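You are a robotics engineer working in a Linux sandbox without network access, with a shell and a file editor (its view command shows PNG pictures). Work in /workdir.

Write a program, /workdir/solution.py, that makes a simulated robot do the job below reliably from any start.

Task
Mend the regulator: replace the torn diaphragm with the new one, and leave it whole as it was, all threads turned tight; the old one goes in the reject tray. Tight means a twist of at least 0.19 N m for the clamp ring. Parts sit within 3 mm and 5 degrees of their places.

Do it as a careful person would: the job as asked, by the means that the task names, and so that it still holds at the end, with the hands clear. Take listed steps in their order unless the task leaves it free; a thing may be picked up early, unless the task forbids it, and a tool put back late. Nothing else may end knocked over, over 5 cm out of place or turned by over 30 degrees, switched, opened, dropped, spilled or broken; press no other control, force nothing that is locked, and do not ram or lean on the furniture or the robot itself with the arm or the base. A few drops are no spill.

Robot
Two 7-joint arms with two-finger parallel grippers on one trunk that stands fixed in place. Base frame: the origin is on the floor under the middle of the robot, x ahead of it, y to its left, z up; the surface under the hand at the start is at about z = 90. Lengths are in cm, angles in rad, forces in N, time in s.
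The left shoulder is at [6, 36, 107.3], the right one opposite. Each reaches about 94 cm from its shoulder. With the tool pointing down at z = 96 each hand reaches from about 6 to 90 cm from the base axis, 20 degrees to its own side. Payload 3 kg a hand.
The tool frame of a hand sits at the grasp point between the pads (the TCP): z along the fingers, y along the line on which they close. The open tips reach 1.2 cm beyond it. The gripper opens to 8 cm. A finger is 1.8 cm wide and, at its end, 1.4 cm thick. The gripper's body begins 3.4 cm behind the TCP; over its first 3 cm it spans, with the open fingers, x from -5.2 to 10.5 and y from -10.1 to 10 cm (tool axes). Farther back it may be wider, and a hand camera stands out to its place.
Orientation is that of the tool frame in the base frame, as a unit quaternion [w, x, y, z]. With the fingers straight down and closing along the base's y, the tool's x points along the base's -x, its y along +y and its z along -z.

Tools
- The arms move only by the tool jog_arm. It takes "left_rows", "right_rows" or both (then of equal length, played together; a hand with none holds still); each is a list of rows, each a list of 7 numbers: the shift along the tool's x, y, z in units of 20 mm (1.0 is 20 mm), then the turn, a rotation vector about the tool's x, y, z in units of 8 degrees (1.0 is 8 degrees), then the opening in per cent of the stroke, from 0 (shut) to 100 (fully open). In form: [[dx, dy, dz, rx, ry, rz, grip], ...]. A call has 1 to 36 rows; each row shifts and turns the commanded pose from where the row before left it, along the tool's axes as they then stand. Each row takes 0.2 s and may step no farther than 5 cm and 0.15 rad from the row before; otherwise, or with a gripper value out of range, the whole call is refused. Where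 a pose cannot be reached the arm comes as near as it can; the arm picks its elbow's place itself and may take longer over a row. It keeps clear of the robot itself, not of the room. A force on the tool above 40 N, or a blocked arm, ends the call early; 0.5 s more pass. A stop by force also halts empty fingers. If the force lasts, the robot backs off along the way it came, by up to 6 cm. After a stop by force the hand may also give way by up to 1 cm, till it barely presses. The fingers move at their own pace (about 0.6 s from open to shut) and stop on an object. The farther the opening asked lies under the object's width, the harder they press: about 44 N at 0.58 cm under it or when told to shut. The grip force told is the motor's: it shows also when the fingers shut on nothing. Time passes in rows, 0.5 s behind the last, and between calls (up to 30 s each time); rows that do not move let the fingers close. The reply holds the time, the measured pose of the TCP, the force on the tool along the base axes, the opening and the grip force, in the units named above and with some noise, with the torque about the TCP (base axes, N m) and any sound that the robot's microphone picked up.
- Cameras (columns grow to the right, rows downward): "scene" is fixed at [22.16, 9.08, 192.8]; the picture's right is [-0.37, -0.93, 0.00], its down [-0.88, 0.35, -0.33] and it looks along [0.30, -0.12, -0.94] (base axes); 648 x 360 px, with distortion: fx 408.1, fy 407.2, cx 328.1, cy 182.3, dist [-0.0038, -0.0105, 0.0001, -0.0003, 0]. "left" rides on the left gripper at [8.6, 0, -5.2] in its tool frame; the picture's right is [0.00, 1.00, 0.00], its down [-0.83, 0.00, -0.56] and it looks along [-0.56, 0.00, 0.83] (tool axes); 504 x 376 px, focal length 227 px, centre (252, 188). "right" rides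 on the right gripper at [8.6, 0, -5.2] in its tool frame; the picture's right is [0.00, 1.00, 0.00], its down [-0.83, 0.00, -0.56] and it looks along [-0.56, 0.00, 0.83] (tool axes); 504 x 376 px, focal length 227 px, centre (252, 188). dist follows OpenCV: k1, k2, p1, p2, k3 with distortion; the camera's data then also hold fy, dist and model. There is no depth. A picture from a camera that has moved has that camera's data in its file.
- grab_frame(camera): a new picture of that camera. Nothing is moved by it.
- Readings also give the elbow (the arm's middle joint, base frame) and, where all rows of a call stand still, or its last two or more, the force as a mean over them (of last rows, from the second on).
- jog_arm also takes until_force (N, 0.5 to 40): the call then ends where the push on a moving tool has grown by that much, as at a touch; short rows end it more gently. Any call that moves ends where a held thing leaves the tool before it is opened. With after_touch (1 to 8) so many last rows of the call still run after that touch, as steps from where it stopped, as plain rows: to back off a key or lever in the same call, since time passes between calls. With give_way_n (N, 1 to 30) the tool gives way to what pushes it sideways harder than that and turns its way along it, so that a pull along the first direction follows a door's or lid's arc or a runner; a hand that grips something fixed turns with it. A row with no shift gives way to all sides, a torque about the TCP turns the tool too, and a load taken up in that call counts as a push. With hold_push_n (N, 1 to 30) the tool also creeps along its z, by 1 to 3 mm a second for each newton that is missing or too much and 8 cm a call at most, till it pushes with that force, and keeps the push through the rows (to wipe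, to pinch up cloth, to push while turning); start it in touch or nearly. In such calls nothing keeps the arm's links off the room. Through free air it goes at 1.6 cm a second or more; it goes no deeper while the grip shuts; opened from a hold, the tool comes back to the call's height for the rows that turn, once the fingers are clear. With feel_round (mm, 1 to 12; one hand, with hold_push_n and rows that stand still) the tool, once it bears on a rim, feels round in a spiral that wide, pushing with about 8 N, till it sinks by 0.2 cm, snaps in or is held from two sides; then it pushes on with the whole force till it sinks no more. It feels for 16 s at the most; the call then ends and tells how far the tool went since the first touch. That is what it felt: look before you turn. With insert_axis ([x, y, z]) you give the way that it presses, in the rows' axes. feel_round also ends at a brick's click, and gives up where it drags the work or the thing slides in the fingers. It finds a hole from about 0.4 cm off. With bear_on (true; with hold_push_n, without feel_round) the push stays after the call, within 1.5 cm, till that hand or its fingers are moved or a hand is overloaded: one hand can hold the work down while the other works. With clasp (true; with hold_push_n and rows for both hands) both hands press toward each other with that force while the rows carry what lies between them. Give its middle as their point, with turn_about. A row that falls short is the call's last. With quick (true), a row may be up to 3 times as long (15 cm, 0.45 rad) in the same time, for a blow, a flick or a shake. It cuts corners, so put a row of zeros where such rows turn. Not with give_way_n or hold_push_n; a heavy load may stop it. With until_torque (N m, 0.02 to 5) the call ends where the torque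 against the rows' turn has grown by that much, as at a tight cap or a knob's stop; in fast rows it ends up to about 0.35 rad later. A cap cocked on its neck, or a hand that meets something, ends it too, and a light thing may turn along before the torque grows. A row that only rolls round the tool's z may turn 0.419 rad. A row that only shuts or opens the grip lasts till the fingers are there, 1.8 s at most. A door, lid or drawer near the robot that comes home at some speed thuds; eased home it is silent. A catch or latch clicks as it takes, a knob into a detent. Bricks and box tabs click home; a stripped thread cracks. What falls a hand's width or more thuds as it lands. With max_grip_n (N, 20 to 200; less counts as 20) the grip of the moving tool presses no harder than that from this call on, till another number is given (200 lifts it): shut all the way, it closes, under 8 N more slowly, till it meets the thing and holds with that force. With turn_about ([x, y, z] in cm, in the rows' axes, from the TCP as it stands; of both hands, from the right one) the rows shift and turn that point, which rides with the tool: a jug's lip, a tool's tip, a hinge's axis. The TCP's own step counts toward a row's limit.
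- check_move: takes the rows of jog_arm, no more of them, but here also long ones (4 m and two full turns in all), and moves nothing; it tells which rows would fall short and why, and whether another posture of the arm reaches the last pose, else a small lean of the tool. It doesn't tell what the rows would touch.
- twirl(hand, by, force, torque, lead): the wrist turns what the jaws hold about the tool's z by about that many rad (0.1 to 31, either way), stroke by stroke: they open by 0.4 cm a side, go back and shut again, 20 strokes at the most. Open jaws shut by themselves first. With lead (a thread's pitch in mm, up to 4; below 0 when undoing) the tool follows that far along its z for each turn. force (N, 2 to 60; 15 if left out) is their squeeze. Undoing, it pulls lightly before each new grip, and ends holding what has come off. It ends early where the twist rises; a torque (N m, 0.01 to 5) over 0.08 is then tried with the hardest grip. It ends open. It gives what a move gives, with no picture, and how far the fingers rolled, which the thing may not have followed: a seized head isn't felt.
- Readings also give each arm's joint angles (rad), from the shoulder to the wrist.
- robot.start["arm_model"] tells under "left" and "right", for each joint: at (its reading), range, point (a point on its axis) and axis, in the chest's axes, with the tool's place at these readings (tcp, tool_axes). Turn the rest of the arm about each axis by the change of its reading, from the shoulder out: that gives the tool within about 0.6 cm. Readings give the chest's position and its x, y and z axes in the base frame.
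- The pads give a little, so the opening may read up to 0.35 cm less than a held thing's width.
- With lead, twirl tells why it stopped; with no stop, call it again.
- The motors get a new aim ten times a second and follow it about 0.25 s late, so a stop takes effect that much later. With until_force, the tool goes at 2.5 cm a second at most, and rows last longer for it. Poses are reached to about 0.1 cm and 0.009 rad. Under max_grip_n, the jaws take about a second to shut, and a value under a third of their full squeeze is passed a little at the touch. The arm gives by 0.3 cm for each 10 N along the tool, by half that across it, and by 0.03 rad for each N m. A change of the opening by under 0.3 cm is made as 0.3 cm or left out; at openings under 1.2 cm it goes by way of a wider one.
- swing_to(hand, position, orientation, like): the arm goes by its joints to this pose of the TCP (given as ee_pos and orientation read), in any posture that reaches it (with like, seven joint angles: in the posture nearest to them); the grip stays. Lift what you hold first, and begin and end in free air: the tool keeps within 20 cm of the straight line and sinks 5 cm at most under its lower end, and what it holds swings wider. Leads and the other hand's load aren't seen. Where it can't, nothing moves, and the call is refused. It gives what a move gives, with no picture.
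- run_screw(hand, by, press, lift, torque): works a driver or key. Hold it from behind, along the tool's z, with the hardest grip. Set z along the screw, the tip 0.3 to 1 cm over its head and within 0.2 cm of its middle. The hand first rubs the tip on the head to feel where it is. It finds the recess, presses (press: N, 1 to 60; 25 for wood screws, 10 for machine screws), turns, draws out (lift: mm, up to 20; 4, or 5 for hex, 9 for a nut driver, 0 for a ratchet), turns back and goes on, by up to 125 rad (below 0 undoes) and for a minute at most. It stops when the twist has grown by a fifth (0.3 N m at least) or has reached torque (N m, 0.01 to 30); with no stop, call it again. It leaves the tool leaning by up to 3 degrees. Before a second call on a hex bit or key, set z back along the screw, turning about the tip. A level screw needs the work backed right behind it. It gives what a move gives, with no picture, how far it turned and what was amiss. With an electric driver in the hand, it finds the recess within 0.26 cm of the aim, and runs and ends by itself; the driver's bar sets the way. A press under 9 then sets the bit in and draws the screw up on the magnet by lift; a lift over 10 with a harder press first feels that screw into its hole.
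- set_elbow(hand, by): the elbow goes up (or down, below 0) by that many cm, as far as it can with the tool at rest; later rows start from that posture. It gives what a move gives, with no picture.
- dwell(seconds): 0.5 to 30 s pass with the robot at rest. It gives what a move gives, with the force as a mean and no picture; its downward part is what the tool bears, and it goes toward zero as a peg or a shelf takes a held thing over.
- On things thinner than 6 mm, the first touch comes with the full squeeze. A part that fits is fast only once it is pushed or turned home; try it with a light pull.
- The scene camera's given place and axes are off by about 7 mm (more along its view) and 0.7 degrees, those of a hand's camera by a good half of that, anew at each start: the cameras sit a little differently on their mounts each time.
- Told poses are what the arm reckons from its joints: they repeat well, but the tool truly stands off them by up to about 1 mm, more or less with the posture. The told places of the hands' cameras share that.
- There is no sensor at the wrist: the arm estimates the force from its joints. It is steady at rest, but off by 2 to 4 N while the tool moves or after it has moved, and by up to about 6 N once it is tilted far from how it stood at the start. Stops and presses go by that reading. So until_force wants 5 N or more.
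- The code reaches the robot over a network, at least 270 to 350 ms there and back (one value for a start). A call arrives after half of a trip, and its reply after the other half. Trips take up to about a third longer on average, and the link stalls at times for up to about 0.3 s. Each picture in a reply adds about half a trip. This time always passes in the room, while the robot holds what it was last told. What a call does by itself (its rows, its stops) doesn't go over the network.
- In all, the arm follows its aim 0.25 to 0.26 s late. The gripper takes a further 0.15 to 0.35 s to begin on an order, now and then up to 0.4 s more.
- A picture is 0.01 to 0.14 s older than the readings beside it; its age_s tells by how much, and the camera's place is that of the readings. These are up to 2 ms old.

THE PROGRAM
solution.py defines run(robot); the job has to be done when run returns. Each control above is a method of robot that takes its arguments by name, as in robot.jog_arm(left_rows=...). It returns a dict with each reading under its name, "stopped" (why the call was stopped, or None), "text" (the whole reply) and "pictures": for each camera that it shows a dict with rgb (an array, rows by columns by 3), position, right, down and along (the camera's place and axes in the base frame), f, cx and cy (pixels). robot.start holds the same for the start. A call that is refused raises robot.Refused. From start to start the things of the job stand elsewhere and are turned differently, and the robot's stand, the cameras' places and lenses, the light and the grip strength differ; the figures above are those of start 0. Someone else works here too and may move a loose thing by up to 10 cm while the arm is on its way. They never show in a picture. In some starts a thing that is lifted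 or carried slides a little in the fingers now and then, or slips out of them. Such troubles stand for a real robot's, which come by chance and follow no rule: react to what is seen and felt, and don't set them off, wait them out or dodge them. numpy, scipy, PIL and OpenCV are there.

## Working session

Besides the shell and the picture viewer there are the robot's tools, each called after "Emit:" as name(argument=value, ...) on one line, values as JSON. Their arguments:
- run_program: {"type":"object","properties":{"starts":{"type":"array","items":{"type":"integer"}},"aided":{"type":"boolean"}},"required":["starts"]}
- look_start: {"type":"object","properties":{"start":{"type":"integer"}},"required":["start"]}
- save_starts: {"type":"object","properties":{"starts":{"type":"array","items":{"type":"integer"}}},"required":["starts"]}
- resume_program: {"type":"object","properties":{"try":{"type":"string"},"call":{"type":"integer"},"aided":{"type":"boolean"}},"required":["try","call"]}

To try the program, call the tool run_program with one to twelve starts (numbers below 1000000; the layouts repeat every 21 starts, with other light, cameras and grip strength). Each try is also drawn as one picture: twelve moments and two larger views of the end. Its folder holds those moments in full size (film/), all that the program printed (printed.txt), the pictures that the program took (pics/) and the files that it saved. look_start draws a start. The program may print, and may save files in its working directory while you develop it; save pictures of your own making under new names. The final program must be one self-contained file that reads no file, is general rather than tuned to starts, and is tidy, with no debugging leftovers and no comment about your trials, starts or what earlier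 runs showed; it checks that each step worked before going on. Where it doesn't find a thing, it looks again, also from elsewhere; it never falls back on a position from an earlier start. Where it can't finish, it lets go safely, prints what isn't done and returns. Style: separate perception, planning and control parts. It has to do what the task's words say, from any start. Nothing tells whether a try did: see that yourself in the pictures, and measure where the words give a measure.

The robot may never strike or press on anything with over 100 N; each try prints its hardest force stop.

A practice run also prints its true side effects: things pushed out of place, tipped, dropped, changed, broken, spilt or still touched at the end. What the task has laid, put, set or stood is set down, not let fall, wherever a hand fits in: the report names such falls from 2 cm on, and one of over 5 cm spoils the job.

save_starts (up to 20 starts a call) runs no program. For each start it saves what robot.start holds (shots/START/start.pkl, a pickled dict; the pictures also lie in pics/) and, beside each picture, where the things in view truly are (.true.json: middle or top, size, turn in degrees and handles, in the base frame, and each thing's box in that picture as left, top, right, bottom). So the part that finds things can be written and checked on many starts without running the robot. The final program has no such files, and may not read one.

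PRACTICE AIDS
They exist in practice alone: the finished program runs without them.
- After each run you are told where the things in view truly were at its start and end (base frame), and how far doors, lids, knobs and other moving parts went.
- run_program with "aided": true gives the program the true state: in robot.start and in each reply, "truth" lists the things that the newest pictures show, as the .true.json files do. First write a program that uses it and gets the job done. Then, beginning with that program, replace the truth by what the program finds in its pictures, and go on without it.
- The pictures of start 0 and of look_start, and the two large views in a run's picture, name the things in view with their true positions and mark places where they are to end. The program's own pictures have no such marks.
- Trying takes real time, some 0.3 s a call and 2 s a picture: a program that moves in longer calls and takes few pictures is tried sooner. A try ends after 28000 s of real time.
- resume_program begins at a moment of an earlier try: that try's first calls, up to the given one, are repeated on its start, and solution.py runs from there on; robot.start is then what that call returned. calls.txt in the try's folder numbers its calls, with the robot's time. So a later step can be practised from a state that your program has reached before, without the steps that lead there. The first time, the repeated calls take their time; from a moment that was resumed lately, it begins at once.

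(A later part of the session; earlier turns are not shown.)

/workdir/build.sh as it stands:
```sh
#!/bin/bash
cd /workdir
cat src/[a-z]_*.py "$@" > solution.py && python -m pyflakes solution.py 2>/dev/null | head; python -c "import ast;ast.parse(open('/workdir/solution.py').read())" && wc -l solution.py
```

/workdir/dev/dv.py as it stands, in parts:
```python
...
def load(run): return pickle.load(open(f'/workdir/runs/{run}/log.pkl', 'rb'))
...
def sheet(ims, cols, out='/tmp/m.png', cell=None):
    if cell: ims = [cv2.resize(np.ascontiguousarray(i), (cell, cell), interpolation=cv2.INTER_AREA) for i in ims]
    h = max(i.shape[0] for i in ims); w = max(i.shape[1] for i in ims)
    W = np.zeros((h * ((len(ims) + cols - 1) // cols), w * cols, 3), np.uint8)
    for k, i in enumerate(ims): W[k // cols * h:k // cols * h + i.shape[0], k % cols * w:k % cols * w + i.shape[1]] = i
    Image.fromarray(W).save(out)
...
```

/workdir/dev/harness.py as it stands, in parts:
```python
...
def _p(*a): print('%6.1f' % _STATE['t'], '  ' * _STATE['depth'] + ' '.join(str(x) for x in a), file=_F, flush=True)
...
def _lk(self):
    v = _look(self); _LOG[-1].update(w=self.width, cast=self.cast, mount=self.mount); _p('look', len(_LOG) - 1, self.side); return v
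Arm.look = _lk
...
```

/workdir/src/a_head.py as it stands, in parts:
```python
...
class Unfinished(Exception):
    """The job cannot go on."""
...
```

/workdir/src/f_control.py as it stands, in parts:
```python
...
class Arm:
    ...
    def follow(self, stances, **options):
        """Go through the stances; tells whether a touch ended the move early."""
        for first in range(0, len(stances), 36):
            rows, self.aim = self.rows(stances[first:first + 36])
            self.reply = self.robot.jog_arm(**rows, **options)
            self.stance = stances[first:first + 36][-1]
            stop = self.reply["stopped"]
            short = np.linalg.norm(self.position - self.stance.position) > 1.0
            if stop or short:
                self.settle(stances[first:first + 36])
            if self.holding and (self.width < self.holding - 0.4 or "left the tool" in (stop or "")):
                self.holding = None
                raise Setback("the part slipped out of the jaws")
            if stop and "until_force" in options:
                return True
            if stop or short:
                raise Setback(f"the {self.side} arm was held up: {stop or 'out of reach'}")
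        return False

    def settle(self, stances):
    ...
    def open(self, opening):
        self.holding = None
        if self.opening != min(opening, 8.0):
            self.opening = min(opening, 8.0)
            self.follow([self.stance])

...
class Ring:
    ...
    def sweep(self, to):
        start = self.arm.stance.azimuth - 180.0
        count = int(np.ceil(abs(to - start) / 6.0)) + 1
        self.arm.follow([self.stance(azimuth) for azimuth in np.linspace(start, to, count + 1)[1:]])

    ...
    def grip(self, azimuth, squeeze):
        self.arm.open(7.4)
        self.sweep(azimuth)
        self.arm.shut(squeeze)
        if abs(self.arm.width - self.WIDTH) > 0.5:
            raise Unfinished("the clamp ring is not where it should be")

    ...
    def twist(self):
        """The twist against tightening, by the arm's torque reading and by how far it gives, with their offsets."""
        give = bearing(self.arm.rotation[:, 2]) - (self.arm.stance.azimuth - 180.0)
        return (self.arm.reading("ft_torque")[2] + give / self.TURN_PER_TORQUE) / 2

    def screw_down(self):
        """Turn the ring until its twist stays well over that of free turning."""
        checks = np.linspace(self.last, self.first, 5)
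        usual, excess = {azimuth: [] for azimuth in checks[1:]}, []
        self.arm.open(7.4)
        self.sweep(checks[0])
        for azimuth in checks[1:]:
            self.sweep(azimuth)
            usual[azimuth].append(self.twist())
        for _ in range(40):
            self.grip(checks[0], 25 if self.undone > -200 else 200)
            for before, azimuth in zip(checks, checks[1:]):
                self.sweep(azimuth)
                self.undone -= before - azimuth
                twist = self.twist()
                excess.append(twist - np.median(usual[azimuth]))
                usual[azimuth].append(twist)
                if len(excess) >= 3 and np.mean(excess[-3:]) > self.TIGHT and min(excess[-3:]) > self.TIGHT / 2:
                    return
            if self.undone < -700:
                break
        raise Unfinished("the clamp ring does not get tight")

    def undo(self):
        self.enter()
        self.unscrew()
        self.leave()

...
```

```bash
cd /workdir/runs; grep -v "look\|route\|observe\|release" 024_start16/trace.txt | cut -c1-170 | tail -n +8 | grep -v "L1.00"; for s in 16 17 5 2; do echo == $s; grep "STOP\|!!\|search" 024_start$s/trace.txt | cut -c1-170; tail -n 9 024_start$s/twist.txt | awk '{printf "%s:%s/%s ", $1,$5,$7}'; echo; done
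```

```text
  31.2 find_leaflet -> Box(centre=array([ 89.42, -17.49,  90.  ]), azimuth=np.int64(-3))
  37.9 undo 
  60.3   calibrate -> [[69.93  6.97 97.8 ] [ 0.15  0.06 -0.33 -0.3  -0.45 -0.38] 0.96]
  64.4   unscrew 
 288.8   leave 
 302.8 bring  bonnet  
 302.8   plan_carry -> Carry(r6.2 t10 30->30 [ 61.02 -30.99  90.  ])
 310.4     note  bonnet Sight(bonnet P([70.03  7.1  97.8 ] t0 b0) L0.93 true [70.0, 7.1] z97.8 t0)
 310.4   take  bonnet P([70.03  7.1  97.8 ] t0 b0) S([ 70.03   7.1  103.29] az30 t10) 3.72
 318.4     shut 3.72
 322.1   put  [ 61.02 -30.99  90.  ] 30 10
 329.5     find_in_hand -> Sight(bonnet P([1.32 0.15 5.44] t167 b-179) L0.89 true [61.0, -31.0] z92.5 t1)
 341.2     note  bonnet Sight(bonnet P([ 61.   -30.99  90.  ] t0 b0) L0.93 true [61.0, -31.0] z90.0 t0)
 341.2 bring  wide spring  
 341.2   plan_carry -> Carry(r5.8 t10 30->30 [61.02 -6.99 90.  ])
 348.1     note  wide spring Sight(wide spring+ P([69.99  7.02 98.  ] t0 b0) L0.90 true [70.0, 7.0] z98.0 t0)
 348.1   take  wide spring P([69.99  7.02 98.  ] t0 b0) S([ 69.99   7.02 100.04] az30 t10) 2.68
 355.3     shut 2.69
 358.2   put  [61.02 -6.99 90.  ] 30 10
 362.9     find_in_hand -> Sight(wide spring+ P([0.4  0.   2.01] t170 b-179) L0.76 true [61.0, -6.9] z92.5 t0)
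 374.6     note  wide spring Sight(wide spring+ P([61.06 -6.92 90.  ] t0 b0) L0.90 true [61.0, -6.9] z90.0 t0)
 374.6 bring  thin spring  
 374.6   plan_carry -> Carry(r5.5 t10 30->10 [ 73.02 -14.99  90.  ])
 380.1     note  thin spring Sight(thin spring P([69.94  7.08 98.25] t0 b0) L0.95 true [70.0, 7.1] z98.2 t0)
 380.1   take  thin spring P([69.94  7.08 98.25] t0 b0) S([ 69.94   7.08 100.19] az30 t10) 1.52
 387.0     shut 1.5
 389.1   put  [ 73.02 -14.99  90.  ] 10 10
 394.2     find_in_hand -> Sight(thin spring P([0.35 0.06 1.89] t170 b-179) L0.86 true [73.0, -14.9] z92.5 t0)
 405.2     note  thin spring Sight(thin spring P([ 73.06 -14.93  90.  ] t0 b0) L0.92 true [73.0, -15.0] z90.0 t0)
 405.2 bring  torn diaphragm  
 405.2   plan_carry -> Carry(r4.1 t10 40->50 [ 61.02 -14.99  90.  ])
 411.0     note  torn diaphragm Sight(torn diaphragm P([70.01  7.14 97.6 ] t0 b0) L0.82 true [70.0, 7.1] z97.6 t0)
 411.0   take  torn diaphragm P([70.01  7.14 97.6 ] t0 b0) S([70.01  7.14 99.79] az40 t10) 0.76
 417.7     shut 0.76
 419.8   put  [ 61.02 -14.99  90.  ] 50 10
 424.9     find_in_hand -> Sight(torn diaphragm P([0.44 0.06 2.12] t169 b-180) L0.86 true [61.0, -15.0] z92.5 t0)
 436.2     note  torn diaphragm Sight(torn diaphragm P([ 61.01 -15.02  90.  ] t0 b0) L0.91 true [61.0, -15.0] z90.0 t0)
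 436.2 bring  new diaphragm  
 436.2   plan_carry -> Carry(r2.4 t10 -80->30 [70.02  7.01 97.6 ])
 444.1     note  new diaphragm Sight(new diaphragm P([ 66.44 -20.67  90.  ] t0 b0) L0.81 true [66.4, -20.6] z90.0 t0)
 444.1   take  new diaphragm P([ 66.44 -20.67  90.  ] t0 b0) S([ 66.44 -20.67  92.19] az-80 t10) 0.76
 450.6     shut 0.76
 452.4   put  [70.02  7.01 97.6 ] 30 10
 458.1     find_in_hand -> Sight(new diaphragm P([0.32 0.04 2.02] t169 b180) L0.76 true [70.0, 7.0] z100.8 t0)
 469.8     note  new diaphragm Sight(new diaphragm P([70.    7.07 97.6 ] t0 b0) L0.77 true [70.0, 7.0] z97.6 t0)
 469.8 bring  thin spring  
 469.8   plan_carry -> Carry(r3.2 t10 10->30 [70.    7.07 98.25])
 475.3     note  thin spring Sight(thin spring P([ 73.06 -14.93  90.  ] t0 b0) L0.92 true [73.0, -15.0] z90.0 t0)
 475.3   take  thin spring P([ 73.06 -14.93  90.  ] t0 b0) S([ 73.06 -14.93  91.94] az10 t10) 1.52
 482.4     shut 1.55
 484.2   put  [70.    7.07 98.25] 30 10
 488.9     find_in_hand -> Sight(thin spring P([0.33 0.05 1.86] t170 b180) L0.88 true [70.0, 7.1] z101.4 t0)
 500.8     note  thin spring Sight(thin spring P([70.01  7.11 98.25] t0 b0) L0.95 true [70.0, 7.1] z98.3 t0)
 500.8 bring  wide spring  
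 500.8   plan_carry -> Carry(r3.5 t10 30->30 [70.    7.07 98.  ])
 506.1     note  wide spring Sight(wide spring+ P([61.09 -6.9  90.  ] t0 b0) L0.90 true [61.0, -6.9] z90.0 t0)
 506.1   take  wide spring P([61.09 -6.9  90.  ] t0 b0) S([61.09 -6.9  92.04] az30 t10) 2.68
 513.5     shut 2.69
 515.3   put  [70.    7.07 98.  ] 30 10
 519.9     find_in_hand -> Sight(wide spring+ P([ 0.37 -0.03  1.98] t170 b180) L0.78 true [69.9, 7.0] z103.2 t0)
 533.7     note  wide spring Sight(wide spring+ P([70.01  7.07 98.  ] t0 b0) L0.89 true [70.0, 7.1] z98.0 t0)
 533.7 bring  bonnet  
 533.7   plan_carry -> Carry(r3.4 t10 30->30 [70.02  7.01 97.8 ])
 540.9     note  bonnet Sight(bonnet P([ 60.98 -31.    90.  ] t0 b0) L0.93 true [61.0, -31.0] z90.0 t0)
 540.9   take  bonnet P([ 60.98 -31.    90.  ] t0 b0) S([ 60.98 -31.    95.49] az30 t10) 3.72
 548.7     shut 3.72
 550.5   put  [70.02  7.01 97.8 ] 30 10
 557.8     find_in_hand -> Sight(bonnet P([1.14 0.06 5.47] t168 b-180) L0.82 true [70.0, 7.0] z104.9 t0)
 574.0     note  bonnet Sight(bonnet P([70.05  7.08 97.8 ] t0 b0) L0.93 true [70.0, 7.0] z97.8 t0)
 580.6 tighten 
 591.8   screw_down 
 819.6   leave 
 832.7 find_tray -> Box(centre=array([62.75, 31.84, 90.  ]), azimuth=0.23976552486419678)
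 832.7 bring  torn diaphragm  
 832.7   plan_carry -> Carry(r3.9 t0 -40->-10 [62.75 31.84 90.4 ])
 840.2     note  torn diaphragm Sight(torn diaphragm P([ 60.89 -15.03  90.  ] t0 b0) L0.94 true [61.0, -15.0] z90.0 t0)
 840.2   take  torn diaphragm P([ 60.89 -15.03  90.  ] t0 b0) S([ 60.89 -15.03  92.05] az-40 t0) 0.76
 848.5   put  [62.75 31.84 90.4 ] -10 0
 858.0     find_in_hand -> Sight(torn diaphragm P([-0.02  0.01  1.99] t180 b16) L0.81 true [62.9, 31.9] z92.9 t0)
 869.2     note  torn diaphragm Sight(torn diaphragm P([62.85 31.82 90.4 ] t0 b0) L0.86 true [62.9, 31.9] z90.4 t0)
 872.6 find_tray -> Box(centre=array([62.79, 31.83, 90.  ]), azimuth=0.28336870670318604)
== 16
175:0.27/-0.10 158:0.36/-0.03 140:0.41/0.02 122:0.44/0.08 105:0.33/-0.02 88:0.32/-0.06 70:0.46/0.04 52:0.52/0.06 35:0.78/0.35 
== 17
-165:0.04/0.40 -179:-0.37/-0.07 -192:-0.09/0.38 -206:-0.02/0.32 -220:-0.03/0.45 -234:-0.26/-0.12 -248:-0.02/0.36 -261:0.10/0.71 -275:0.24/0.73 
== 5
120:-0.33/0.03 105:-0.62/-0.51 90:-0.60/-0.42 75:-0.44/-0.17 60:-0.06/0.34 45:-0.23/-0.17 30:-0.06/0.14 15:0.10/0.52 0:0.06/0.43 
== 2
175:0.53/0.36 158:0.63/0.38 140:0.52/0.38 122:0.43/0.11 105:0.52/0.37 88:0.56/0.35 70:0.59/0.33 52:0.63/0.31 35:1.01/0.73 
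```

View /workdir/runs/024_start17/film.png

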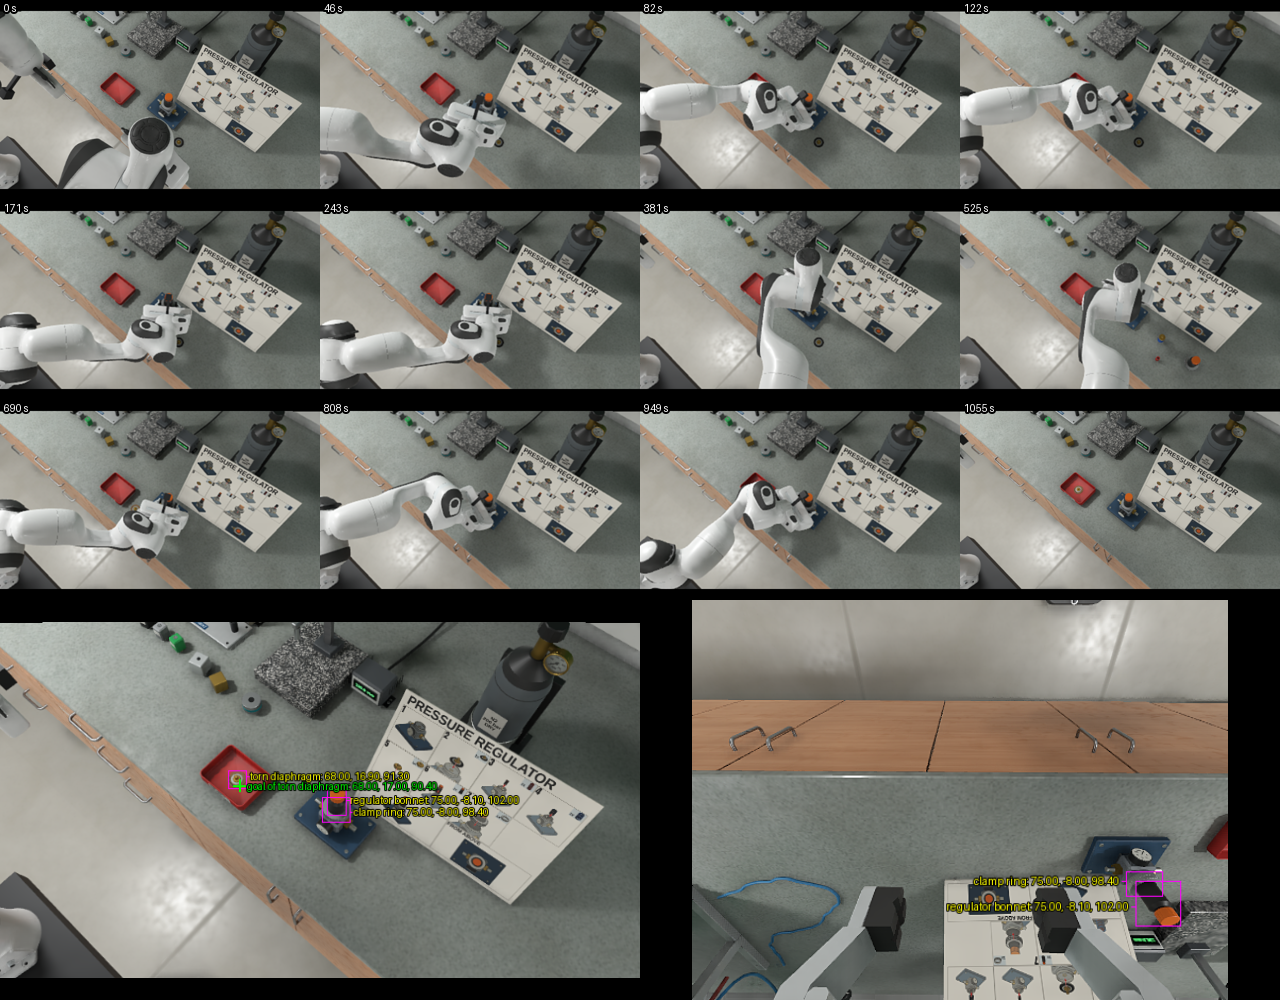

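```bash
cd /workdir && cat > dev/tw.py <<'EOF'
import sys, numpy as np
np.set_printoptions(precision=2, suppress=True, linewidth=220)
for run in sys.argv[1:]:
    d=np.array([[float(l.split()[i]) for i in (0,2,4,6)] for l in open(f'/workdir/runs/{run}/twist.txt')])
    T=d[:,3]; G=2*d[:,2]-T; free=d[:,0]>130
    eT=T.copy(); eG=G.copy()
    for az in set(d[:,1]):
        m=d[:,1]==az; eT[m]-=np.median(T[m&free]); eG[m]-=np.median(G[m&free])
    k=np.where(d[:,0]<135)[0][:18]
    print(run,'sd T %.2f G %.2f'%(eT[free][4:].std(),eG[free][4:].std()),'dry',eT[:4],eG[:4]); print('  u',d[k,0]); print('  T',eT[k]); print('  G',eG[k]); print('  drift G',np.array([eG[i:i+12].mean() for i in range(4,free.sum()-6,12)]))
EOF
python dev/tw.py 024_start16 024_start17 024_start5 024_start2
```

```text
024_start16 sd T 0.09 G 0.19 dry [ 0.02 -0.1  -0.07 -0.05] [-0.23 -0.41 -0.3  -0.29]
  u [122. 105.  88.  70.  52.  35.]
  T [ 0.16  0.   -0.06 -0.01  0.14  0.37]
  G [0.47 0.39 0.31 0.43 0.65 0.92]
  drift G [-0.2  -0.07  0.03  0.19  0.34]
024_start17 sd T 0.10 G 0.19 dry [0.02 0.09 0.17 0.  ] [0.27 0.24 0.37 0.12]
  u [ 124.  110.   96.   82.   69.   55.   41.   28.   14.    0.  -14.  -28.  -41.  -55.  -69.  -82.  -96. -110.]
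  T [ 0.22  0.03 -0.18  0.03 -0.14 -0.06  0.23  0.36  0.41  0.37  0.38  0.47  0.61  0.23  0.34  0.19  0.39  0.45]
  G [-0.44 -0.35 -0.29 -0.24 -0.31 -0.56 -0.22  0.05  0.09 -0.15 -0.09 -0.22  0.16 -0.15 -0.09 -0.2  -0.01  0.09]
  drift G [ 0.26  0.15 -0.01 -0.08 -0.15 -0.27]
024_start5 sd T 0.08 G 0.21 dry [-0.03  0.14  0.15  0.07] [0.53 0.29 0.29 0.28]
  u [120. 105.  90.  75.  60.  45.  30.  15.   0.]
  T [ 0.09 -0.07 -0.13 -0.02  0.4   0.27  0.43  0.67  0.49]
  G [-0.36 -0.33 -0.46 -0.36 -0.13  0.11  0.06  0.03  0.02]
  drift G [ 0.29  0.14  0.06 -0.11 -0.21 -0.3 ]
024_start2 sd T 0.08 G 0.20 dry [0.15 0.01 0.14 0.  ] [-0.39 -0.29 -0.26 -0.28]
  u [122. 105.  88.  70.  52.  35.]
  T [-0.12  0.01 -0.01 -0.06  0.08  0.37]
  G [0.46 0.29 0.35 0.36 0.66 0.91]
  drift G [-0.26 -0.07  0.05  0.19  0.3 ]
```

```bash
cd /workdir && python - <<'EOF'
p='/workdir/src/f_control.py'; s=open(p).read()
a=s.index('    def screw_down'); b=s.index('    def undo(self)')
s=s[:a]+'''    def screw_down(self):
        """Turn the ring until, for a whole stroke, its twist stays well over that of the running thread."""
        checks = np.linspace(self.last, self.first, 5)
        usual, excess = {azimuth: [] for azimuth in checks[1:]}, []
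        self.arm.open(7.4)
        for _ in range(2):
            self.sweep(self.last)
            for azimuth in checks[1:]:
                self.sweep(azimuth)
                usual[azimuth].append(self.twist())
        while self.undone > -700:
            self.grip(self.last, 30 if self.undone > -200 else 200)
            for before, azimuth in zip(checks, checks[1:]):
                self.sweep(azimuth)
                self.undone -= before - azimuth
                twist = self.twist()
                excess.append(twist - np.mean(usual[azimuth][-3:]))
                if excess[-1] < 0.7 * self.TIGHT:
                    usual[azimuth].append(twist)
                if len(excess) >= 4 and np.mean(excess[-4:]) > self.TIGHT and min(excess[-4:]) > self.TIGHT / 2:
                    return
        raise Unfinished("the clamp ring does not get tight")

'''+s[b:]
s=s.replace("> 3.5:\n            return False","> 5.0:\n            return False")
open(p,'w').write(s)
p='/workdir/dev/harness.py'; s=open(p).read()
s=s.replace("_p('look', len(_LOG) - 1, self.side)","_p('look', len(_LOG) - 1, self.side, 'err', self.position - self.aim[0], np.degrees(Rotation.from_matrix(self.rotation @ self.aim[1].T).as_rotvec()))")
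open(p,'w').write(s)
EOF
./build.sh dev/harness.py
cat > dev/sum.sh <<'EOF'
#!/bin/bash
cd /workdir/runs
for d in $1_start*; do echo "== $d $(tail -n1 $d/twist.txt | cut -d' ' -f1)"; grep "STOP\|!! [a-z_]* [A-Z]\|search \|stand_up\|observe -> False\|INJECT" $d/trace.txt | grep -v "!! \(bring\|put\|take\|observe\) Setback the part" | sed 's/  */ /g; s/stopped in row [0-9]* (\(left\|right\) hand): //' | cut -c1-${2:-150} | head -${3:-14}; done
EOF
chmod +x dev/sum.sh
```

```text
1524 solution.py
```

Emit:
run_program(starts=[21,22,24,25,27,28,30,31,33,35,36,40], aided=true)

```text
start 21: the program ran to its end; ended at 886 s after 432 calls; force stops 0; side effects: none; picture: runs/025_start21/film.png
truly, at the start (base frame, cm): new diaphragm middle [50.9, -16.9, 90.9], turned 58.0 degrees; regulator bonnet middle [60.0, -3.0, 102.0], turned -90.0 degrees; clamp ring middle [60.0, -3.0, 98.4], turned -90.0 degrees; reject tray top [53.0, 22.0, 90.4], turned -90.0 degrees; leaflet middle [81.6, -27.4, 103.3], turned -97.0 degrees; reject tray middle [53.0, 22.0, 91.5], turned -90.0 degrees
truly, at the end (base frame, cm): regulator bonnet middle [60.0, -3.0, 102.0], turned -90.0 degrees; clamp ring middle [60.0, -3.0, 98.4], turned -47.0 degrees; torn diaphragm middle [52.9, 21.9, 91.3], turned -40.0 degrees; reject tray top [53.0, 22.0, 90.4], turned -90.0 degrees; reject tray middle [53.0, 22.0, 91.5], turned -90.0 degrees; brass test block middle [70.0, 45.0, 91.8], turned -110.0 degrees; cylinder piston middle [71.0, 34.0, 91.5], turned -90.0 degrees
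truly, parts that move: nitrogen bottle valve wheel turns from 0 (shut) to 180 (open) degrees: 0 at the start, 0 to 0 on the way, 0 at the end; first cupboard right door turns from 0 (shut) to 100 (open) degrees: 0 at the start, 0 to 0 on the way, 0 at the end; height gauge slider slides from 0 (shut) to 129 (open) mm: 0 at the start, 0 to 0 on the way, 0 at the end; first cupboard left door turns from 0 (shut) to 100 (open) degrees: 0 at the start, 0 to 0 on the way, 0 at the end
The regulator is mended.

start 22: the program ran to its end; ended at 498 s after 240 calls; force stops 0; side effects: none; picture: runs/025_start22/film.png
truly, at the start (base frame, cm): new diaphragm middle [50.6, -19.1, 90.9], turned -43.0 degrees; regulator bonnet middle [60.0, -3.0, 102.0], turned -90.0 degrees; clamp ring middle [60.0, -3.0, 98.4], turned -90.0 degrees; reject tray top [53.0, 22.0, 90.4], turned -90.0 degrees; height gauge slider middle [95.1, 30.0, 112.7], slid to 0.0 (shut 0.0, open 12.9); cylinder piston middle [71.0, 34.0, 91.5], turned -90.0 degrees; reject tray middle [53.0, 22.0, 91.5], turned -90.0 degrees; brass test block middle [70.0, 45.0, 91.8], turned -110.0 degrees; aluminium test block middle [71.0, 53.0, 92.0], turned -78.0 degrees; leaflet middle [78.6, -14.7, 103.3], turned -103.0 degrees
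truly, at the end (base frame, cm): new diaphragm middle [60.1, -3.0, 98.5], turned 27.0 degrees; thin spring middle [46.9, -22.1, 91.6], turned -86.0 degrees; wide spring middle [53.1, -29.0, 91.7], turned -170.0 degrees; spring plate middle [53.1, -29.0, 93.8], turned -170.0 degrees; regulator bonnet middle [57.0, -39.0, 94.1], turned -90.0 degrees; clamp ring middle [57.0, -39.0, 90.7], turned -50.0 degrees; torn diaphragm middle [63.0, 15.0, 90.9], turned -90.0 degrees; reject tray top [53.0, 22.0, 90.4], turned -90.0 degrees; reject tray middle [53.0, 22.0, 91.5], turned -90.0 degrees; brass test block middle [70.0, 45.0, 91.8], turned -110.0 degrees; cylinder piston middle [71.0, 34.0, 91.5], turned -90.0 degrees
truly, parts that move: height gauge slider slides from 0 (shut) to 129 (open) mm: 0 at the start, 0 to 0 on the way, 0 at the end; first cupboard right door turns from 0 (shut) to 100 (open) degrees: 0 at the start, 0 to 0 on the way, 0 at the end
Trying again: the part slipped out of the jaws.
Trying again: the right arm was held up: out of reach.
Stopped: the right arm was held up: out of reach. Not done: fitting the new diaphragm and the other parts; tightening the clamp ring; putting the torn diaphragm in the reject tray.

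start 24: the program ran to its end; ended at 940 s after 443 calls; force stops 0; side effects: none; picture: runs/025_start24/film.png
truly, at the start (base frame, cm): new diaphragm middle [67.2, -16.5, 90.9], turned -177.0 degrees; regulator bonnet middle [70.0, -3.0, 102.0], turned -90.0 degrees; clamp ring middle [70.0, -3.0, 98.4], turned -90.0 degrees; reject tray top [63.0, 22.0, 90.4], turned -90.0 degrees
truly, at the end (base frame, cm): regulator bonnet middle [70.0, -3.0, 102.0], turned -90.0 degrees; clamp ring middle [70.0, -3.0, 98.4], turned -53.0 degrees; torn diaphragm middle [62.9, 21.9, 91.3], turned -139.0 degrees; reject tray top [63.0, 22.0, 90.4], turned -90.0 degrees; reject tray middle [63.0, 22.0, 91.5], turned -90.0 degrees
truly, parts that move: nitrogen bottle valve wheel turns from 0 (shut) to 180 (open) degrees: 0 at the start, 0 to 0 on the way, 0 at the end; first cupboard right door turns from 0 (shut) to 100 (open) degrees: 0 at the start, 0 to 0 on the way, 0 at the end; first cupboard left door turns from 0 (shut) to 100 (open) degrees: 0 at the start, 0 to 0 on the way, 0 at the end; height gauge slider slides from 0 (shut) to 129 (open) mm: 0 at the start, 0 to 0 on the way, 0 at the end
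The regulator is mended.

start 25: the program ran to its end; ended at 877 s after 427 calls; force stops 0; side effects: none; picture: runs/025_start25/film.png
truly, at the start (base frame, cm): new diaphragm middle [55.7, -22.3, 90.9], turned -110.0 degrees; regulator bonnet middle [70.0, -3.0, 102.0], turned -90.0 degrees; clamp ring middle [70.0, -3.0, 98.4], turned -90.0 degrees; reject tray top [63.0, 22.0, 90.4], turned -90.0 degrees; reject tray middle [63.0, 22.0, 91.5], turned -90.0 degrees; leaflet middle [87.1, -27.9, 103.3], turned -92.0 degrees
truly, at the end (base frame, cm): regulator bonnet middle [70.1, -3.0, 102.0], turned -90.0 degrees; clamp ring middle [70.0, -3.0, 98.4], turned -54.0 degrees; torn diaphragm middle [63.0, 21.9, 91.3], turned -150.0 degrees; reject tray top [63.0, 22.0, 90.4], turned -90.0 degrees; reject tray middle [63.0, 22.0, 91.5], turned -90.0 degrees
truly, parts that move: nitrogen bottle valve wheel turns from 0 (shut) to 180 (open) degrees: 0 at the start, 0 to 0 on the way, 0 at the end; first cupboard right door turns from 0 (shut) to 100 (open) degrees: 0 at the start, 0 to 0 on the way, 0 at the end; first cupboard left door turns from 0 (shut) to 100 (open) degrees: 0 at the start, 0 to 0 on the way, 0 at the end; height gauge slider slides from 0 (shut) to 129 (open) mm: 0 at the start, 0 to 0 on the way, 0 at the end
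The regulator is mended.

start 27: the program ran to its end; ended at 872 s after 427 calls; force stops 0; side effects: none; picture: runs/025_start27/film.png
truly, at the start (base frame, cm): new diaphragm middle [52.5, -30.9, 90.9], turned 93.0 degrees; regulator bonnet middle [60.0, -3.0, 102.0], turned -90.0 degrees; clamp ring middle [60.0, -3.0, 98.4], turned -90.0 degrees; reject tray top [53.0, 22.0, 90.4], turned -90.0 degrees; reject tray middle [53.0, 22.0, 91.5], turned -90.0 degrees; leaflet middle [80.8, -20.6, 103.3], turned -94.0 degrees
truly, at the end (base frame, cm): regulator bonnet middle [60.0, -2.9, 102.0], turned -90.0 degrees; clamp ring middle [60.0, -3.0, 98.4], turned -47.0 degrees; torn diaphragm middle [52.9, 21.9, 91.3], turned -137.0 degrees; reject tray top [53.0, 22.0, 90.4], turned -90.0 degrees; reject tray middle [53.0, 22.0, 91.5], turned -90.0 degrees; brass test block middle [70.0, 45.0, 91.8], turned -110.0 degrees; cylinder piston middle [71.0, 34.0, 91.5], turned -90.0 degrees
truly, parts that move: first cupboard right door turns from 0 (shut) to 100 (open) degrees: 0 at the start, 0 to 0 on the way, 0 at the end; first cupboard left door turns from 0 (shut) to 100 (open) degrees: 0 at the start, 0 to 0 on the way, 0 at the end; height gauge slider slides from 0 (shut) to 129 (open) mm: 0 at the start, 0 to 0 on the way, 0 at the end
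The regulator is mended.

start 28: the program ran to its end; ended at 484 s after 229 calls; force stops 0; side effects: none; picture: runs/025_start28/film.png
truly, at the start (base frame, cm): new diaphragm middle [61.7, -10.0, 90.9], turned 24.0 degrees; regulator bonnet middle [65.0, 2.0, 102.0], turned -90.0 degrees; clamp ring middle [65.0, 2.0, 98.4], turned -90.0 degrees; reject tray top [58.0, 27.0, 90.4], turned -90.0 degrees; reject tray middle [58.0, 27.0, 91.5], turned -90.0 degrees; leaflet middle [84.7, -27.1, 103.3], turned -85.0 degrees; cylinder piston middle [76.0, 39.0, 91.5], turned -90.0 degrees
truly, at the end (base frame, cm): new diaphragm middle [61.7, -10.0, 90.9], turned 24.0 degrees; thin spring middle [46.3, -30.4, 90.8], turned -139.0 degrees; wide spring middle [56.0, -18.0, 91.7], turned -100.0 degrees; spring plate middle [56.1, -18.0, 93.8], turned -100.0 degrees; regulator bonnet middle [64.0, -34.0, 94.1], turned -90.0 degrees; clamp ring middle [64.0, -34.0, 90.7], turned 20.0 degrees; torn diaphragm middle [65.0, 2.0, 98.5], turned -90.0 degrees; reject tray middle [58.0, 27.0, 91.5], turned -90.0 degrees
truly, parts that move: nitrogen bottle valve wheel turns from 0 (shut) to 180 (open) degrees: 0 at the start, 0 to 0 on the way, 0 at the end; first cupboard right door turns from 0 (shut) to 100 (open) degrees: 0 at the start, 0 to 0 on the way, 0 at the end; height gauge slider slides from 0 (shut) to 129 (open) mm: 0 at the start, 0 to 0 on the way, 0 at the end
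Trying again: the part slipped out of the jaws.
Stopped: the thin spring is nowhere to be seen. Not done: taking the regulator apart; fitting the new diaphragm and the other parts; tightening the clamp ring; putting the torn diaphragm in the reject tray.

start 30: the program ran to its end; ended at 878 s after 427 calls; force stops 0; side effects: none; picture: runs/025_start30/film.png
truly, at the start (base frame, cm): new diaphragm middle [74.9, -19.1, 90.9], turned 42.0 degrees; regulator bonnet middle [70.0, -3.0, 102.0], turned -90.0 degrees; clamp ring middle [70.0, -3.0, 98.4], turned -90.0 degrees; reject tray top [63.0, 22.0, 90.4], turned -90.0 degrees
truly, at the end (base frame, cm): regulator bonnet middle [70.1, -3.0, 102.0], turned -90.0 degrees; clamp ring middle [70.0, -3.0, 98.4], turned 18.0 degrees; torn diaphragm middle [62.9, 21.8, 91.3], turned -149.0 degrees; reject tray top [63.0, 22.0, 90.4], turned -90.0 degrees; reject tray middle [63.0, 22.0, 91.5], turned -90.0 degrees
truly, parts that move: first cupboard right door turns from 0 (shut) to 100 (open) degrees: 0 at the start, 0 to 0 on the way, 0 at the end; first cupboard left door turns from 0 (shut) to 100 (open) degrees: 0 at the start, 0 to 0 on the way, 0 at the end; height gauge slider slides from 0 (shut) to 129 (open) mm: 0 at the start, 0 to 0 on the way, 0 at the end
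The regulator is mended.

start 31: the program ran to its end; ended at 897 s after 431 calls; force stops 0; side effects: none; picture: runs/025_start31/film.png
truly, at the start (base frame, cm): new diaphragm middle [56.9, -18.8, 90.9], turned -120.0 degrees; regulator bonnet middle [60.0, -3.0, 102.0], turned -90.0 degrees; clamp ring middle [60.0, -3.0, 98.4], turned -90.0 degrees; reject tray top [53.0, 22.0, 90.4], turned -90.0 degrees; reject tray middle [53.0, 22.0, 91.5], turned -90.0 degrees; cylinder piston middle [71.0, 34.0, 91.5], turned -90.0 degrees; brass test block middle [70.0, 45.0, 91.8], turned -110.0 degrees
truly, at the end (base frame, cm): regulator bonnet middle [60.1, -3.0, 102.0], turned -90.0 degrees; clamp ring middle [60.0, -3.0, 98.4], turned -53.0 degrees; torn diaphragm middle [53.0, 21.8, 91.3], turned -137.0 degrees; reject tray top [53.0, 22.0, 90.4], turned -90.0 degrees; reject tray middle [53.0, 22.0, 91.5], turned -90.0 degrees; brass test block middle [70.0, 45.0, 91.8], turned -110.0 degrees; cylinder piston middle [71.0, 34.0, 91.5], turned -90.0 degrees
truly, parts that move: nitrogen bottle valve wheel turns from 0 (shut) to 180 (open) degrees: 0 at the start, 0 to 0 on the way, 0 at the end; first cupboard right door turns from 0 (shut) to 100 (open) degrees: 0 at the start, 0 to 0 on the way, 0 at the end; first cupboard left door turns from 0 (shut) to 100 (open) degrees: 0 at the start, 0 to 0 on the way, 0 at the end; height gauge slider slides from 0 (shut) to 129 (open) mm: 0 at the start, 0 to 0 on the way, 0 at the end
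The regulator is mended.

start 33: the program ran to its end; ended at 896 s after 427 calls; force stops 0; side effects: none; picture: runs/025_start33/film.png
truly, at the start (base frame, cm): new diaphragm middle [59.1, -20.0, 90.9], turned 86.0 degrees; regulator bonnet middle [60.0, -3.0, 102.0], turned -90.0 degrees; clamp ring middle [60.0, -3.0, 98.4], turned -90.0 degrees; reject tray top [53.0, 22.0, 90.4], turned -90.0 degrees; leaflet middle [79.1, -10.5, 103.3], turned -93.0 degrees; reject tray middle [53.0, 22.0, 91.5], turned -90.0 degrees
truly, at the end (base frame, cm): regulator bonnet middle [60.0, -3.0, 102.0], turned -90.0 degrees; clamp ring middle [60.0, -3.0, 98.4], turned -55.0 degrees; torn diaphragm middle [52.9, 21.7, 91.3], turned -138.0 degrees; reject tray top [53.0, 22.0, 90.4], turned -90.0 degrees; reject tray middle [53.0, 22.0, 91.5], turned -90.0 degrees; brass test block middle [70.0, 45.0, 91.8], turned -110.0 degrees; cylinder piston middle [71.0, 34.0, 91.5], turned -90.0 degrees
truly, parts that move: first cupboard right door turns from 0 (shut) to 100 (open) degrees: 0 at the start, 0 to 0 on the way, 0 at the end; first cupboard left door turns from 0 (shut) to 100 (open) degrees: 0 at the start, 0 to 0 on the way, 0 at the end
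The regulator is mended.

start 35: the program ran to its end; ended at 868 s after 426 calls; force stops 0; side effects: none; picture: runs/025_start35/film.png
truly, at the start (base frame, cm): new diaphragm middle [56.3, -23.3, 90.9], turned -58.0 degrees; regulator bonnet middle [60.0, -3.0, 102.0], turned -90.0 degrees; clamp ring middle [60.0, -3.0, 98.4], turned -90.0 degrees; reject tray top [53.0, 22.0, 90.4], turned -90.0 degrees; reject tray middle [53.0, 22.0, 91.5], turned -90.0 degrees; leaflet middle [78.5, -13.6, 103.3], turned -84.0 degrees
truly, at the end (base frame, cm): regulator bonnet middle [60.1, -3.0, 102.0], turned -89.0 degrees; clamp ring middle [60.0, -3.0, 98.4], turned -42.0 degrees; torn diaphragm middle [53.0, 22.0, 91.3], turned -150.0 degrees; reject tray top [53.0, 22.0, 90.4], turned -90.0 degrees; reject tray middle [53.0, 22.0, 91.5], turned -90.0 degrees; brass test block middle [70.0, 45.0, 91.8], turned -110.0 degrees; cylinder piston middle [71.0, 34.0, 91.5], turned -90.0 degrees
truly, parts that move: first cupboard right door turns from 0 (shut) to 100 (open) degrees: 0 at the start, 0 to 0 on the way, 0 at the end; first cupboard left door turns from 0 (shut) to 100 (open) degrees: 0 at the start, 0 to 0 on the way, 0 at the end
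The regulator is mended.

start 36: the program ran to its end; ended at 888 s after 427 calls; force stops 0; side effects: none; picture: runs/025_start36/film.png
truly, at the start (base frame, cm): new diaphragm middle [59.4, -17.4, 90.9], turned 19.0 degrees; regulator bonnet middle [65.0, -3.0, 102.0], turned -90.0 degrees; clamp ring middle [65.0, -3.0, 98.4], turned -90.0 degrees; reject tray top [58.0, 22.0, 90.4], turned -90.0 degrees; reject tray middle [58.0, 22.0, 91.5], turned -90.0 degrees; cylinder piston middle [76.0, 34.0, 91.5], turned -90.0 degrees; brass test block middle [75.0, 45.0, 91.8], turned -110.0 degrees
truly, at the end (base frame, cm): regulator bonnet middle [65.0, -3.0, 102.0], turned -90.0 degrees; clamp ring middle [65.0, -3.0, 98.4], turned -51.0 degrees; torn diaphragm middle [58.0, 21.9, 91.3], turned -150.0 degrees; reject tray top [58.0, 22.0, 90.4], turned -90.0 degrees; reject tray middle [58.0, 22.0, 91.5], turned -90.0 degrees
truly, parts that move: first cupboard right door turns from 0 (shut) to 100 (open) degrees: 0 at the start, 0 to 0 on the way, 0 at the end; first cupboard left door turns from 0 (shut) to 100 (open) degrees: 0 at the start, 0 to 0 on the way, 0 at the end; height gauge slider slides from 0 (shut) to 129 (open) mm: 0 at the start, 0 to 0 on the way, 0 at the end
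The regulator is mended.

start 40: the program ran to its end; ended at 884 s after 427 calls; force stops 0; side effects: none; picture: runs/025_start40/film.png
truly, at the start (base frame, cm): new diaphragm middle [70.5, -23.5, 90.9], turned -97.0 degrees; regulator bonnet middle [70.0, -3.0, 102.0], turned -90.0 degrees; clamp ring middle [70.0, -3.0, 98.4], turned -90.0 degrees; reject tray top [63.0, 22.0, 90.4], turned -90.0 degrees; reject tray middle [63.0, 22.0, 91.5], turned -90.0 degrees; cylinder piston middle [81.0, 34.0, 91.5], turned -90.0 degrees; leaflet middle [89.4, -23.4, 103.3], turned -101.0 degrees; brass test block middle [80.0, 45.0, 91.8], turned -110.0 degrees
truly, at the end (base frame, cm): regulator bonnet middle [70.0, -3.0, 102.0], turned -90.0 degrees; clamp ring middle [70.0, -3.0, 98.4], turned 18.0 degrees; torn diaphragm middle [62.8, 21.8, 91.3], turned -150.0 degrees; reject tray top [63.0, 22.0, 90.4], turned -90.0 degrees; reject tray middle [63.0, 22.0, 91.5], turned -90.0 degrees
truly, parts that move: first cupboard right door turns from 0 (shut) to 100 (open) degrees: 0 at the start, 0 to 0 on the way, 0 at the end; first cupboard left door turns from 0 (shut) to 100 (open) degrees: 0 at the start, 0 to 0 on the way, 0 at the end; height gauge slider slides from 0 (shut) to 129 (open) mm: 0 at the start, 0 to 0 on the way, 0 at the end
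The regulator is mended.
```

```bash
cd /workdir; dev/sum.sh 025; for s in 22 28; do echo; echo "#### $s"; awk '/STOP/{f=1} f' runs/025_start$s/trace.txt | grep -v "look\|route" | sed 's/  */ /g' | cut -c1-170 | head -32; done; tail -n 6 runs/025_start22/trace.txt | cut -c1-220
```

```text
== 025_start21 -18
 873.1 STOP the force on the tool changed by as much as was asked; the commanded [52.9, 21.87, 92.49] [0.4, 1.6, -0.6] 0.75
== 025_start22 
 479.1 STOP the held thing left the tool; the commanded pose is now the measured [60.0, -5.52, 102.42] [0.4, 0.1, 0.6] 0.0
 488.0 !! observe Setback the right arm was held up: out of reach
 490.5 !! recover Setback the right arm was held up: out of reach
 490.5 !! bring Setback the right arm was held up: out of reach
== 025_start24 0
 460.0 search new diaphragm
 492.7 observe -> False
== 025_start25 0
== 025_start27 0
== 025_start28 
 384.4 STOP the held thing left the tool; the commanded pose is now the measured [65.86, -18.0, 98.72] [-0.4, 0.8, -0.1] 0.0
 392.7 search thin spring
 474.8 !! search Unfinished the thin spring is nowhere to be seen
 474.8 !! observe Unfinished the thin spring is nowhere to be seen
 474.8 !! bring Unfinished the thin spring is nowhere to be seen
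== 025_start30 0
== 025_start31 -18
== 025_start33 0
== 025_start35 18
== 025_start36 0
== 025_start40 0

#### 22
 479.1 STOP stopped in row 13 (right hand): the held thing left the tool; the commanded pose is now the measured [60.0, -5.52, 102.42] [0.4, 0.1, 0.6] 0.0
 479.1 !! put Setback the part slipped out of the jaws
 479.1 recover 
 482.3 plan_carry -> Carry(r-13.2 t20 90->30 [60.13 -2.98 98.25])
 483.9 observe thin spring 90 20
 488.0 !! observe Setback the right arm was held up: out of reach
 488.0 recover 
 490.5 !! recover Setback the right arm was held up: out of reach
 490.5 !! bring Setback the right arm was held up: out of reach

#### 28
 384.4 STOP stopped in row 17 (right hand): the held thing left the tool; the commanded pose is now the measured [65.86, -18.0, 98.72] [-0.4, 0.8, -0.1] 0.0
 384.4 !! put Setback the part slipped out of the jaws
 384.4 recover 
 387.6 plan_carry -> Carry(r3.6 t0 40->40 [ 65.89 -18. 90. ])
 390.5 observe thin spring 40 0
 392.7 search thin spring
 406.8 circle -> None
 420.1 circle -> None
 433.5 circle -> None
 446.2 circle -> None
 460.6 circle -> None
 474.8 circle -> None
 474.8 !! search Unfinished the thin spring is nowhere to be seen
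 474.8 !! observe Unfinished the thin spring is nowhere to be seen
 474.8 !! bring Unfinished the thin spring is nowhere to be seen
 488.0     !! observe Setback the right arm was held up: out of reach
 488.0   recover 
 490.5     !! recover Setback the right arm was held up: out of reach
 490.5   !! bring Setback the right arm was held up: out of reach
 490.5 route -> [S([ 42.  40. 125.] az0 t0) S([ 42.  40. 125.] az0 t0) S([ 42.  40. 125.] az0 t0)]
 492.6 route -> [S([ 60.03  -5.51 100.51] az90 t20) S([ 42. -45. 125.] az0 t0) S([ 42. -45. 125.] az0 t0)]
```

```bash
cd /workdir && grep -B7 -A1 STOP runs/025_start22/trace.txt | sed 's/  */ /g' | cut -c1-200; grep "plan_carry" runs/025_start22/trace.txt | sed 's/  */ /g'| head -4; grep -B6 STOP runs/025_start28/trace.txt | sed 's/  */ /g' | cut -c1-200;  grep -A12 "bring  new" runs/025_start24/trace.txt | grep -v route | sed 's/  */ /g' | cut -c1-200; grep "circle\|note  new" runs/025_start24/trace.txt| sed 's/  */ /g' | cut -c1-200
cat > /tmp/v1.py <<'EOF'
import sys; sys.path.insert(0,'/workdir/dev')
from dv import *
L=load('025_start28'); ims=[]
for i,l in enumerate(L[-19:]):
    t=T(l).get('thin spring'); print(i,l['t'],t and (t['centre'],t['tilt']),end=' | ')
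L=load('025_start24'); print()
for i,l in enumerate(L):
    if 455<l['t']<500: t=T(l).get('new diaphragm'); print(i,l['t'],t and (t['centre'],t['tilt']),end=' | ')
L2=load('025_start28')
sheet([L2[-19]['pic']['rgb'],L2[-11]['pic']['rgb']],2)
EOF
python /tmp/v1.py
```

```text
 467.3 look 30 right err [-0.01 -0. -0.01] [0.12 0. 0.12]
 467.3 note thin spring Sight(thin spring P([ 59.18 -22.97 90. ] t0 b0) L0.97 true [59.1, -23.0] z90.0 t0)
 467.3 observe -> True
 467.3 take thin spring P([ 59.18 -22.97 90. ] t0 b0) S([ 59.18 -22.97 91.8 ] az0 t0) 1.52
 474.1 shut 1.55
 475.9 put [60.13 -2.98 98.25] 30 0
 475.9 route -> [S([ 59.18 -22.97 96.8 ] az0 t0) S([ 60.14 -2.97 103.22] az30 t0) S([ 60.14 -2.97 103.22] az30 t0)]
 479.1 STOP stopped in row 13 (right hand): the held thing left the tool; the commanded pose is now the measured [60.0, -5.52, 102.42] [0.4, 0.1, 0.6] 0.0
 479.1 !! put Setback the part slipped out of the jaws
 299.2 plan_carry -> Carry(r6.8 t0 0->0 [ 57.05 -39.01 90. ])
 335.2 plan_carry -> Carry(r5.5 t0 30->-50 [ 53.05 -29.01 90. ])
 369.0 plan_carry -> Carry(r4.6 t0 30->20 [ 59.05 -23.01 90. ])
 400.5 plan_carry -> Carry(r4.4 t5 30->30 [63.05 14.99 90. ])
 371.6 note thin spring Sight(thin spring P([64.9 2.02 98.25] t0 b0) L0.97 true [65.0, 2.0] z98.2 t0)
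 371.6 observe -> True
 371.6 take thin spring P([64.9 2.02 98.25] t0 b0) S([ 64.9 2.02 100.05] az30 t0) 1.52
 378.2 shut 1.51
 380.1 put [ 65.89 -18. 90. ] 40 0
 380.1 route -> [S([ 64.9 2.02 103.31] az30 t0) S([ 65.85 -18.03 103.31] az40 t0) S([ 65.85 -18.03 94.31] az40 t0)]
 384.4 STOP stopped in row 17 (right hand): the held thing left the tool; the commanded pose is now the measured [65.86, -18.0, 98.72] [-0.4, 0.8, -0.1] 0.0
 451.6 bring new diaphragm 
 451.6 plan_carry -> Carry(r2.6 t0 100->30 [70.05 -3.05 97.6 ])
 453.7 observe new diaphragm 100 0
 460.0 look 27 right err [ 0. 0. -0.] [0.08 0.09 0.14]
 460.0 search new diaphragm
 468.5 look 28 right err [0. 0.01 0.02] [0.08 0.21 0.08]
 472.6 look 29 right err [-0.01 0.02 -0.01] [-0.15 0.21 0.11]
 476.7 look 30 right err [-0.03 0. -0. ] [ 0.16 -0.03 -0.02]
 476.7 circle -> Sight(new diaphragm P([ 67.26 -16.57 90.04] t1 b-165) L0.89 true [67.2, -16.5] z90.0 t0)
 476.7 circle -> Sight(new diaphragm P([ 67.26 -16.57 90.04] t1 b-165) L0.89 true [67.2, -16.5] z90.0 t0)
 492.7 circle -> Sight(new diaphragm P([ 67.24 -16.57 90.04] t1 b-160) L0.90 true [67.2, -16.5] z90.0 t0)
 492.7 note new diaphragm Sight(new diaphragm P([ 67.24 -16.58 90. ] t0 b0) L0.90 true [67.2, -16.5] z90.0 t0)
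 498.2 note new diaphragm Sight(new diaphragm P([ 67.29 -16.56 90. ] t0 b0) L0.91 true [67.2, -16.5] z90.0 t0)
 518.0 note new diaphragm Sight(new diaphragm P([70.02 -3.04 97.6 ] t0 b0) L1.00 true [70.0, -3.0] z100.8 t0)
 521.3 note new diaphragm Sight(new diaphragm P([70.05 -3.05 97.6 ] t0 b0) L1.00 true [70.0, -3.0] z100.8 t0)
 523.4 note new diaphragm Sight(new diaphragm P([70.09 -3.05 97.6 ] t0 b0) L0.79 true [70.0, -3.0] z97.6 t0)
0 392.7 None | 1 398.9 None | 2 402.8 None | 3 406.8 None | 4 412.2 ([46.3, -30.4, 90.8], 90) | 5 416.1 None | 6 420.1 None | 7 425.7 ([46.3, -30.4, 90.8], 90) | 8 429.6 None | 9 433.5 None | 10 438.4 None | 11 442.3 None | 12 446.2 None | 13 452.9 None | 14 456.7 None | 15 460.6 ([46.3, -30.4, 90.8], 90) | 16 467.1 None | 17 471.0 None | 18 474.8 None | 
27 460.0 ([67.2, -16.5, 90.9], 0) | 28 468.5 ([67.2, -16.5, 90.9], 0) | 29 472.6 ([67.2, -16.5, 90.9], 0) | 30 476.7 ([67.2, -16.5, 90.9], 0) | 31 484.4 ([67.2, -16.5, 90.9], 0) | 32 488.6 ([67.2, -16.5, 90.9], 0) | 33 492.7 ([67.2, -16.5, 90.9], 0) | 34 498.2 ([67.2, -16.5, 90.9], 0) | 
```

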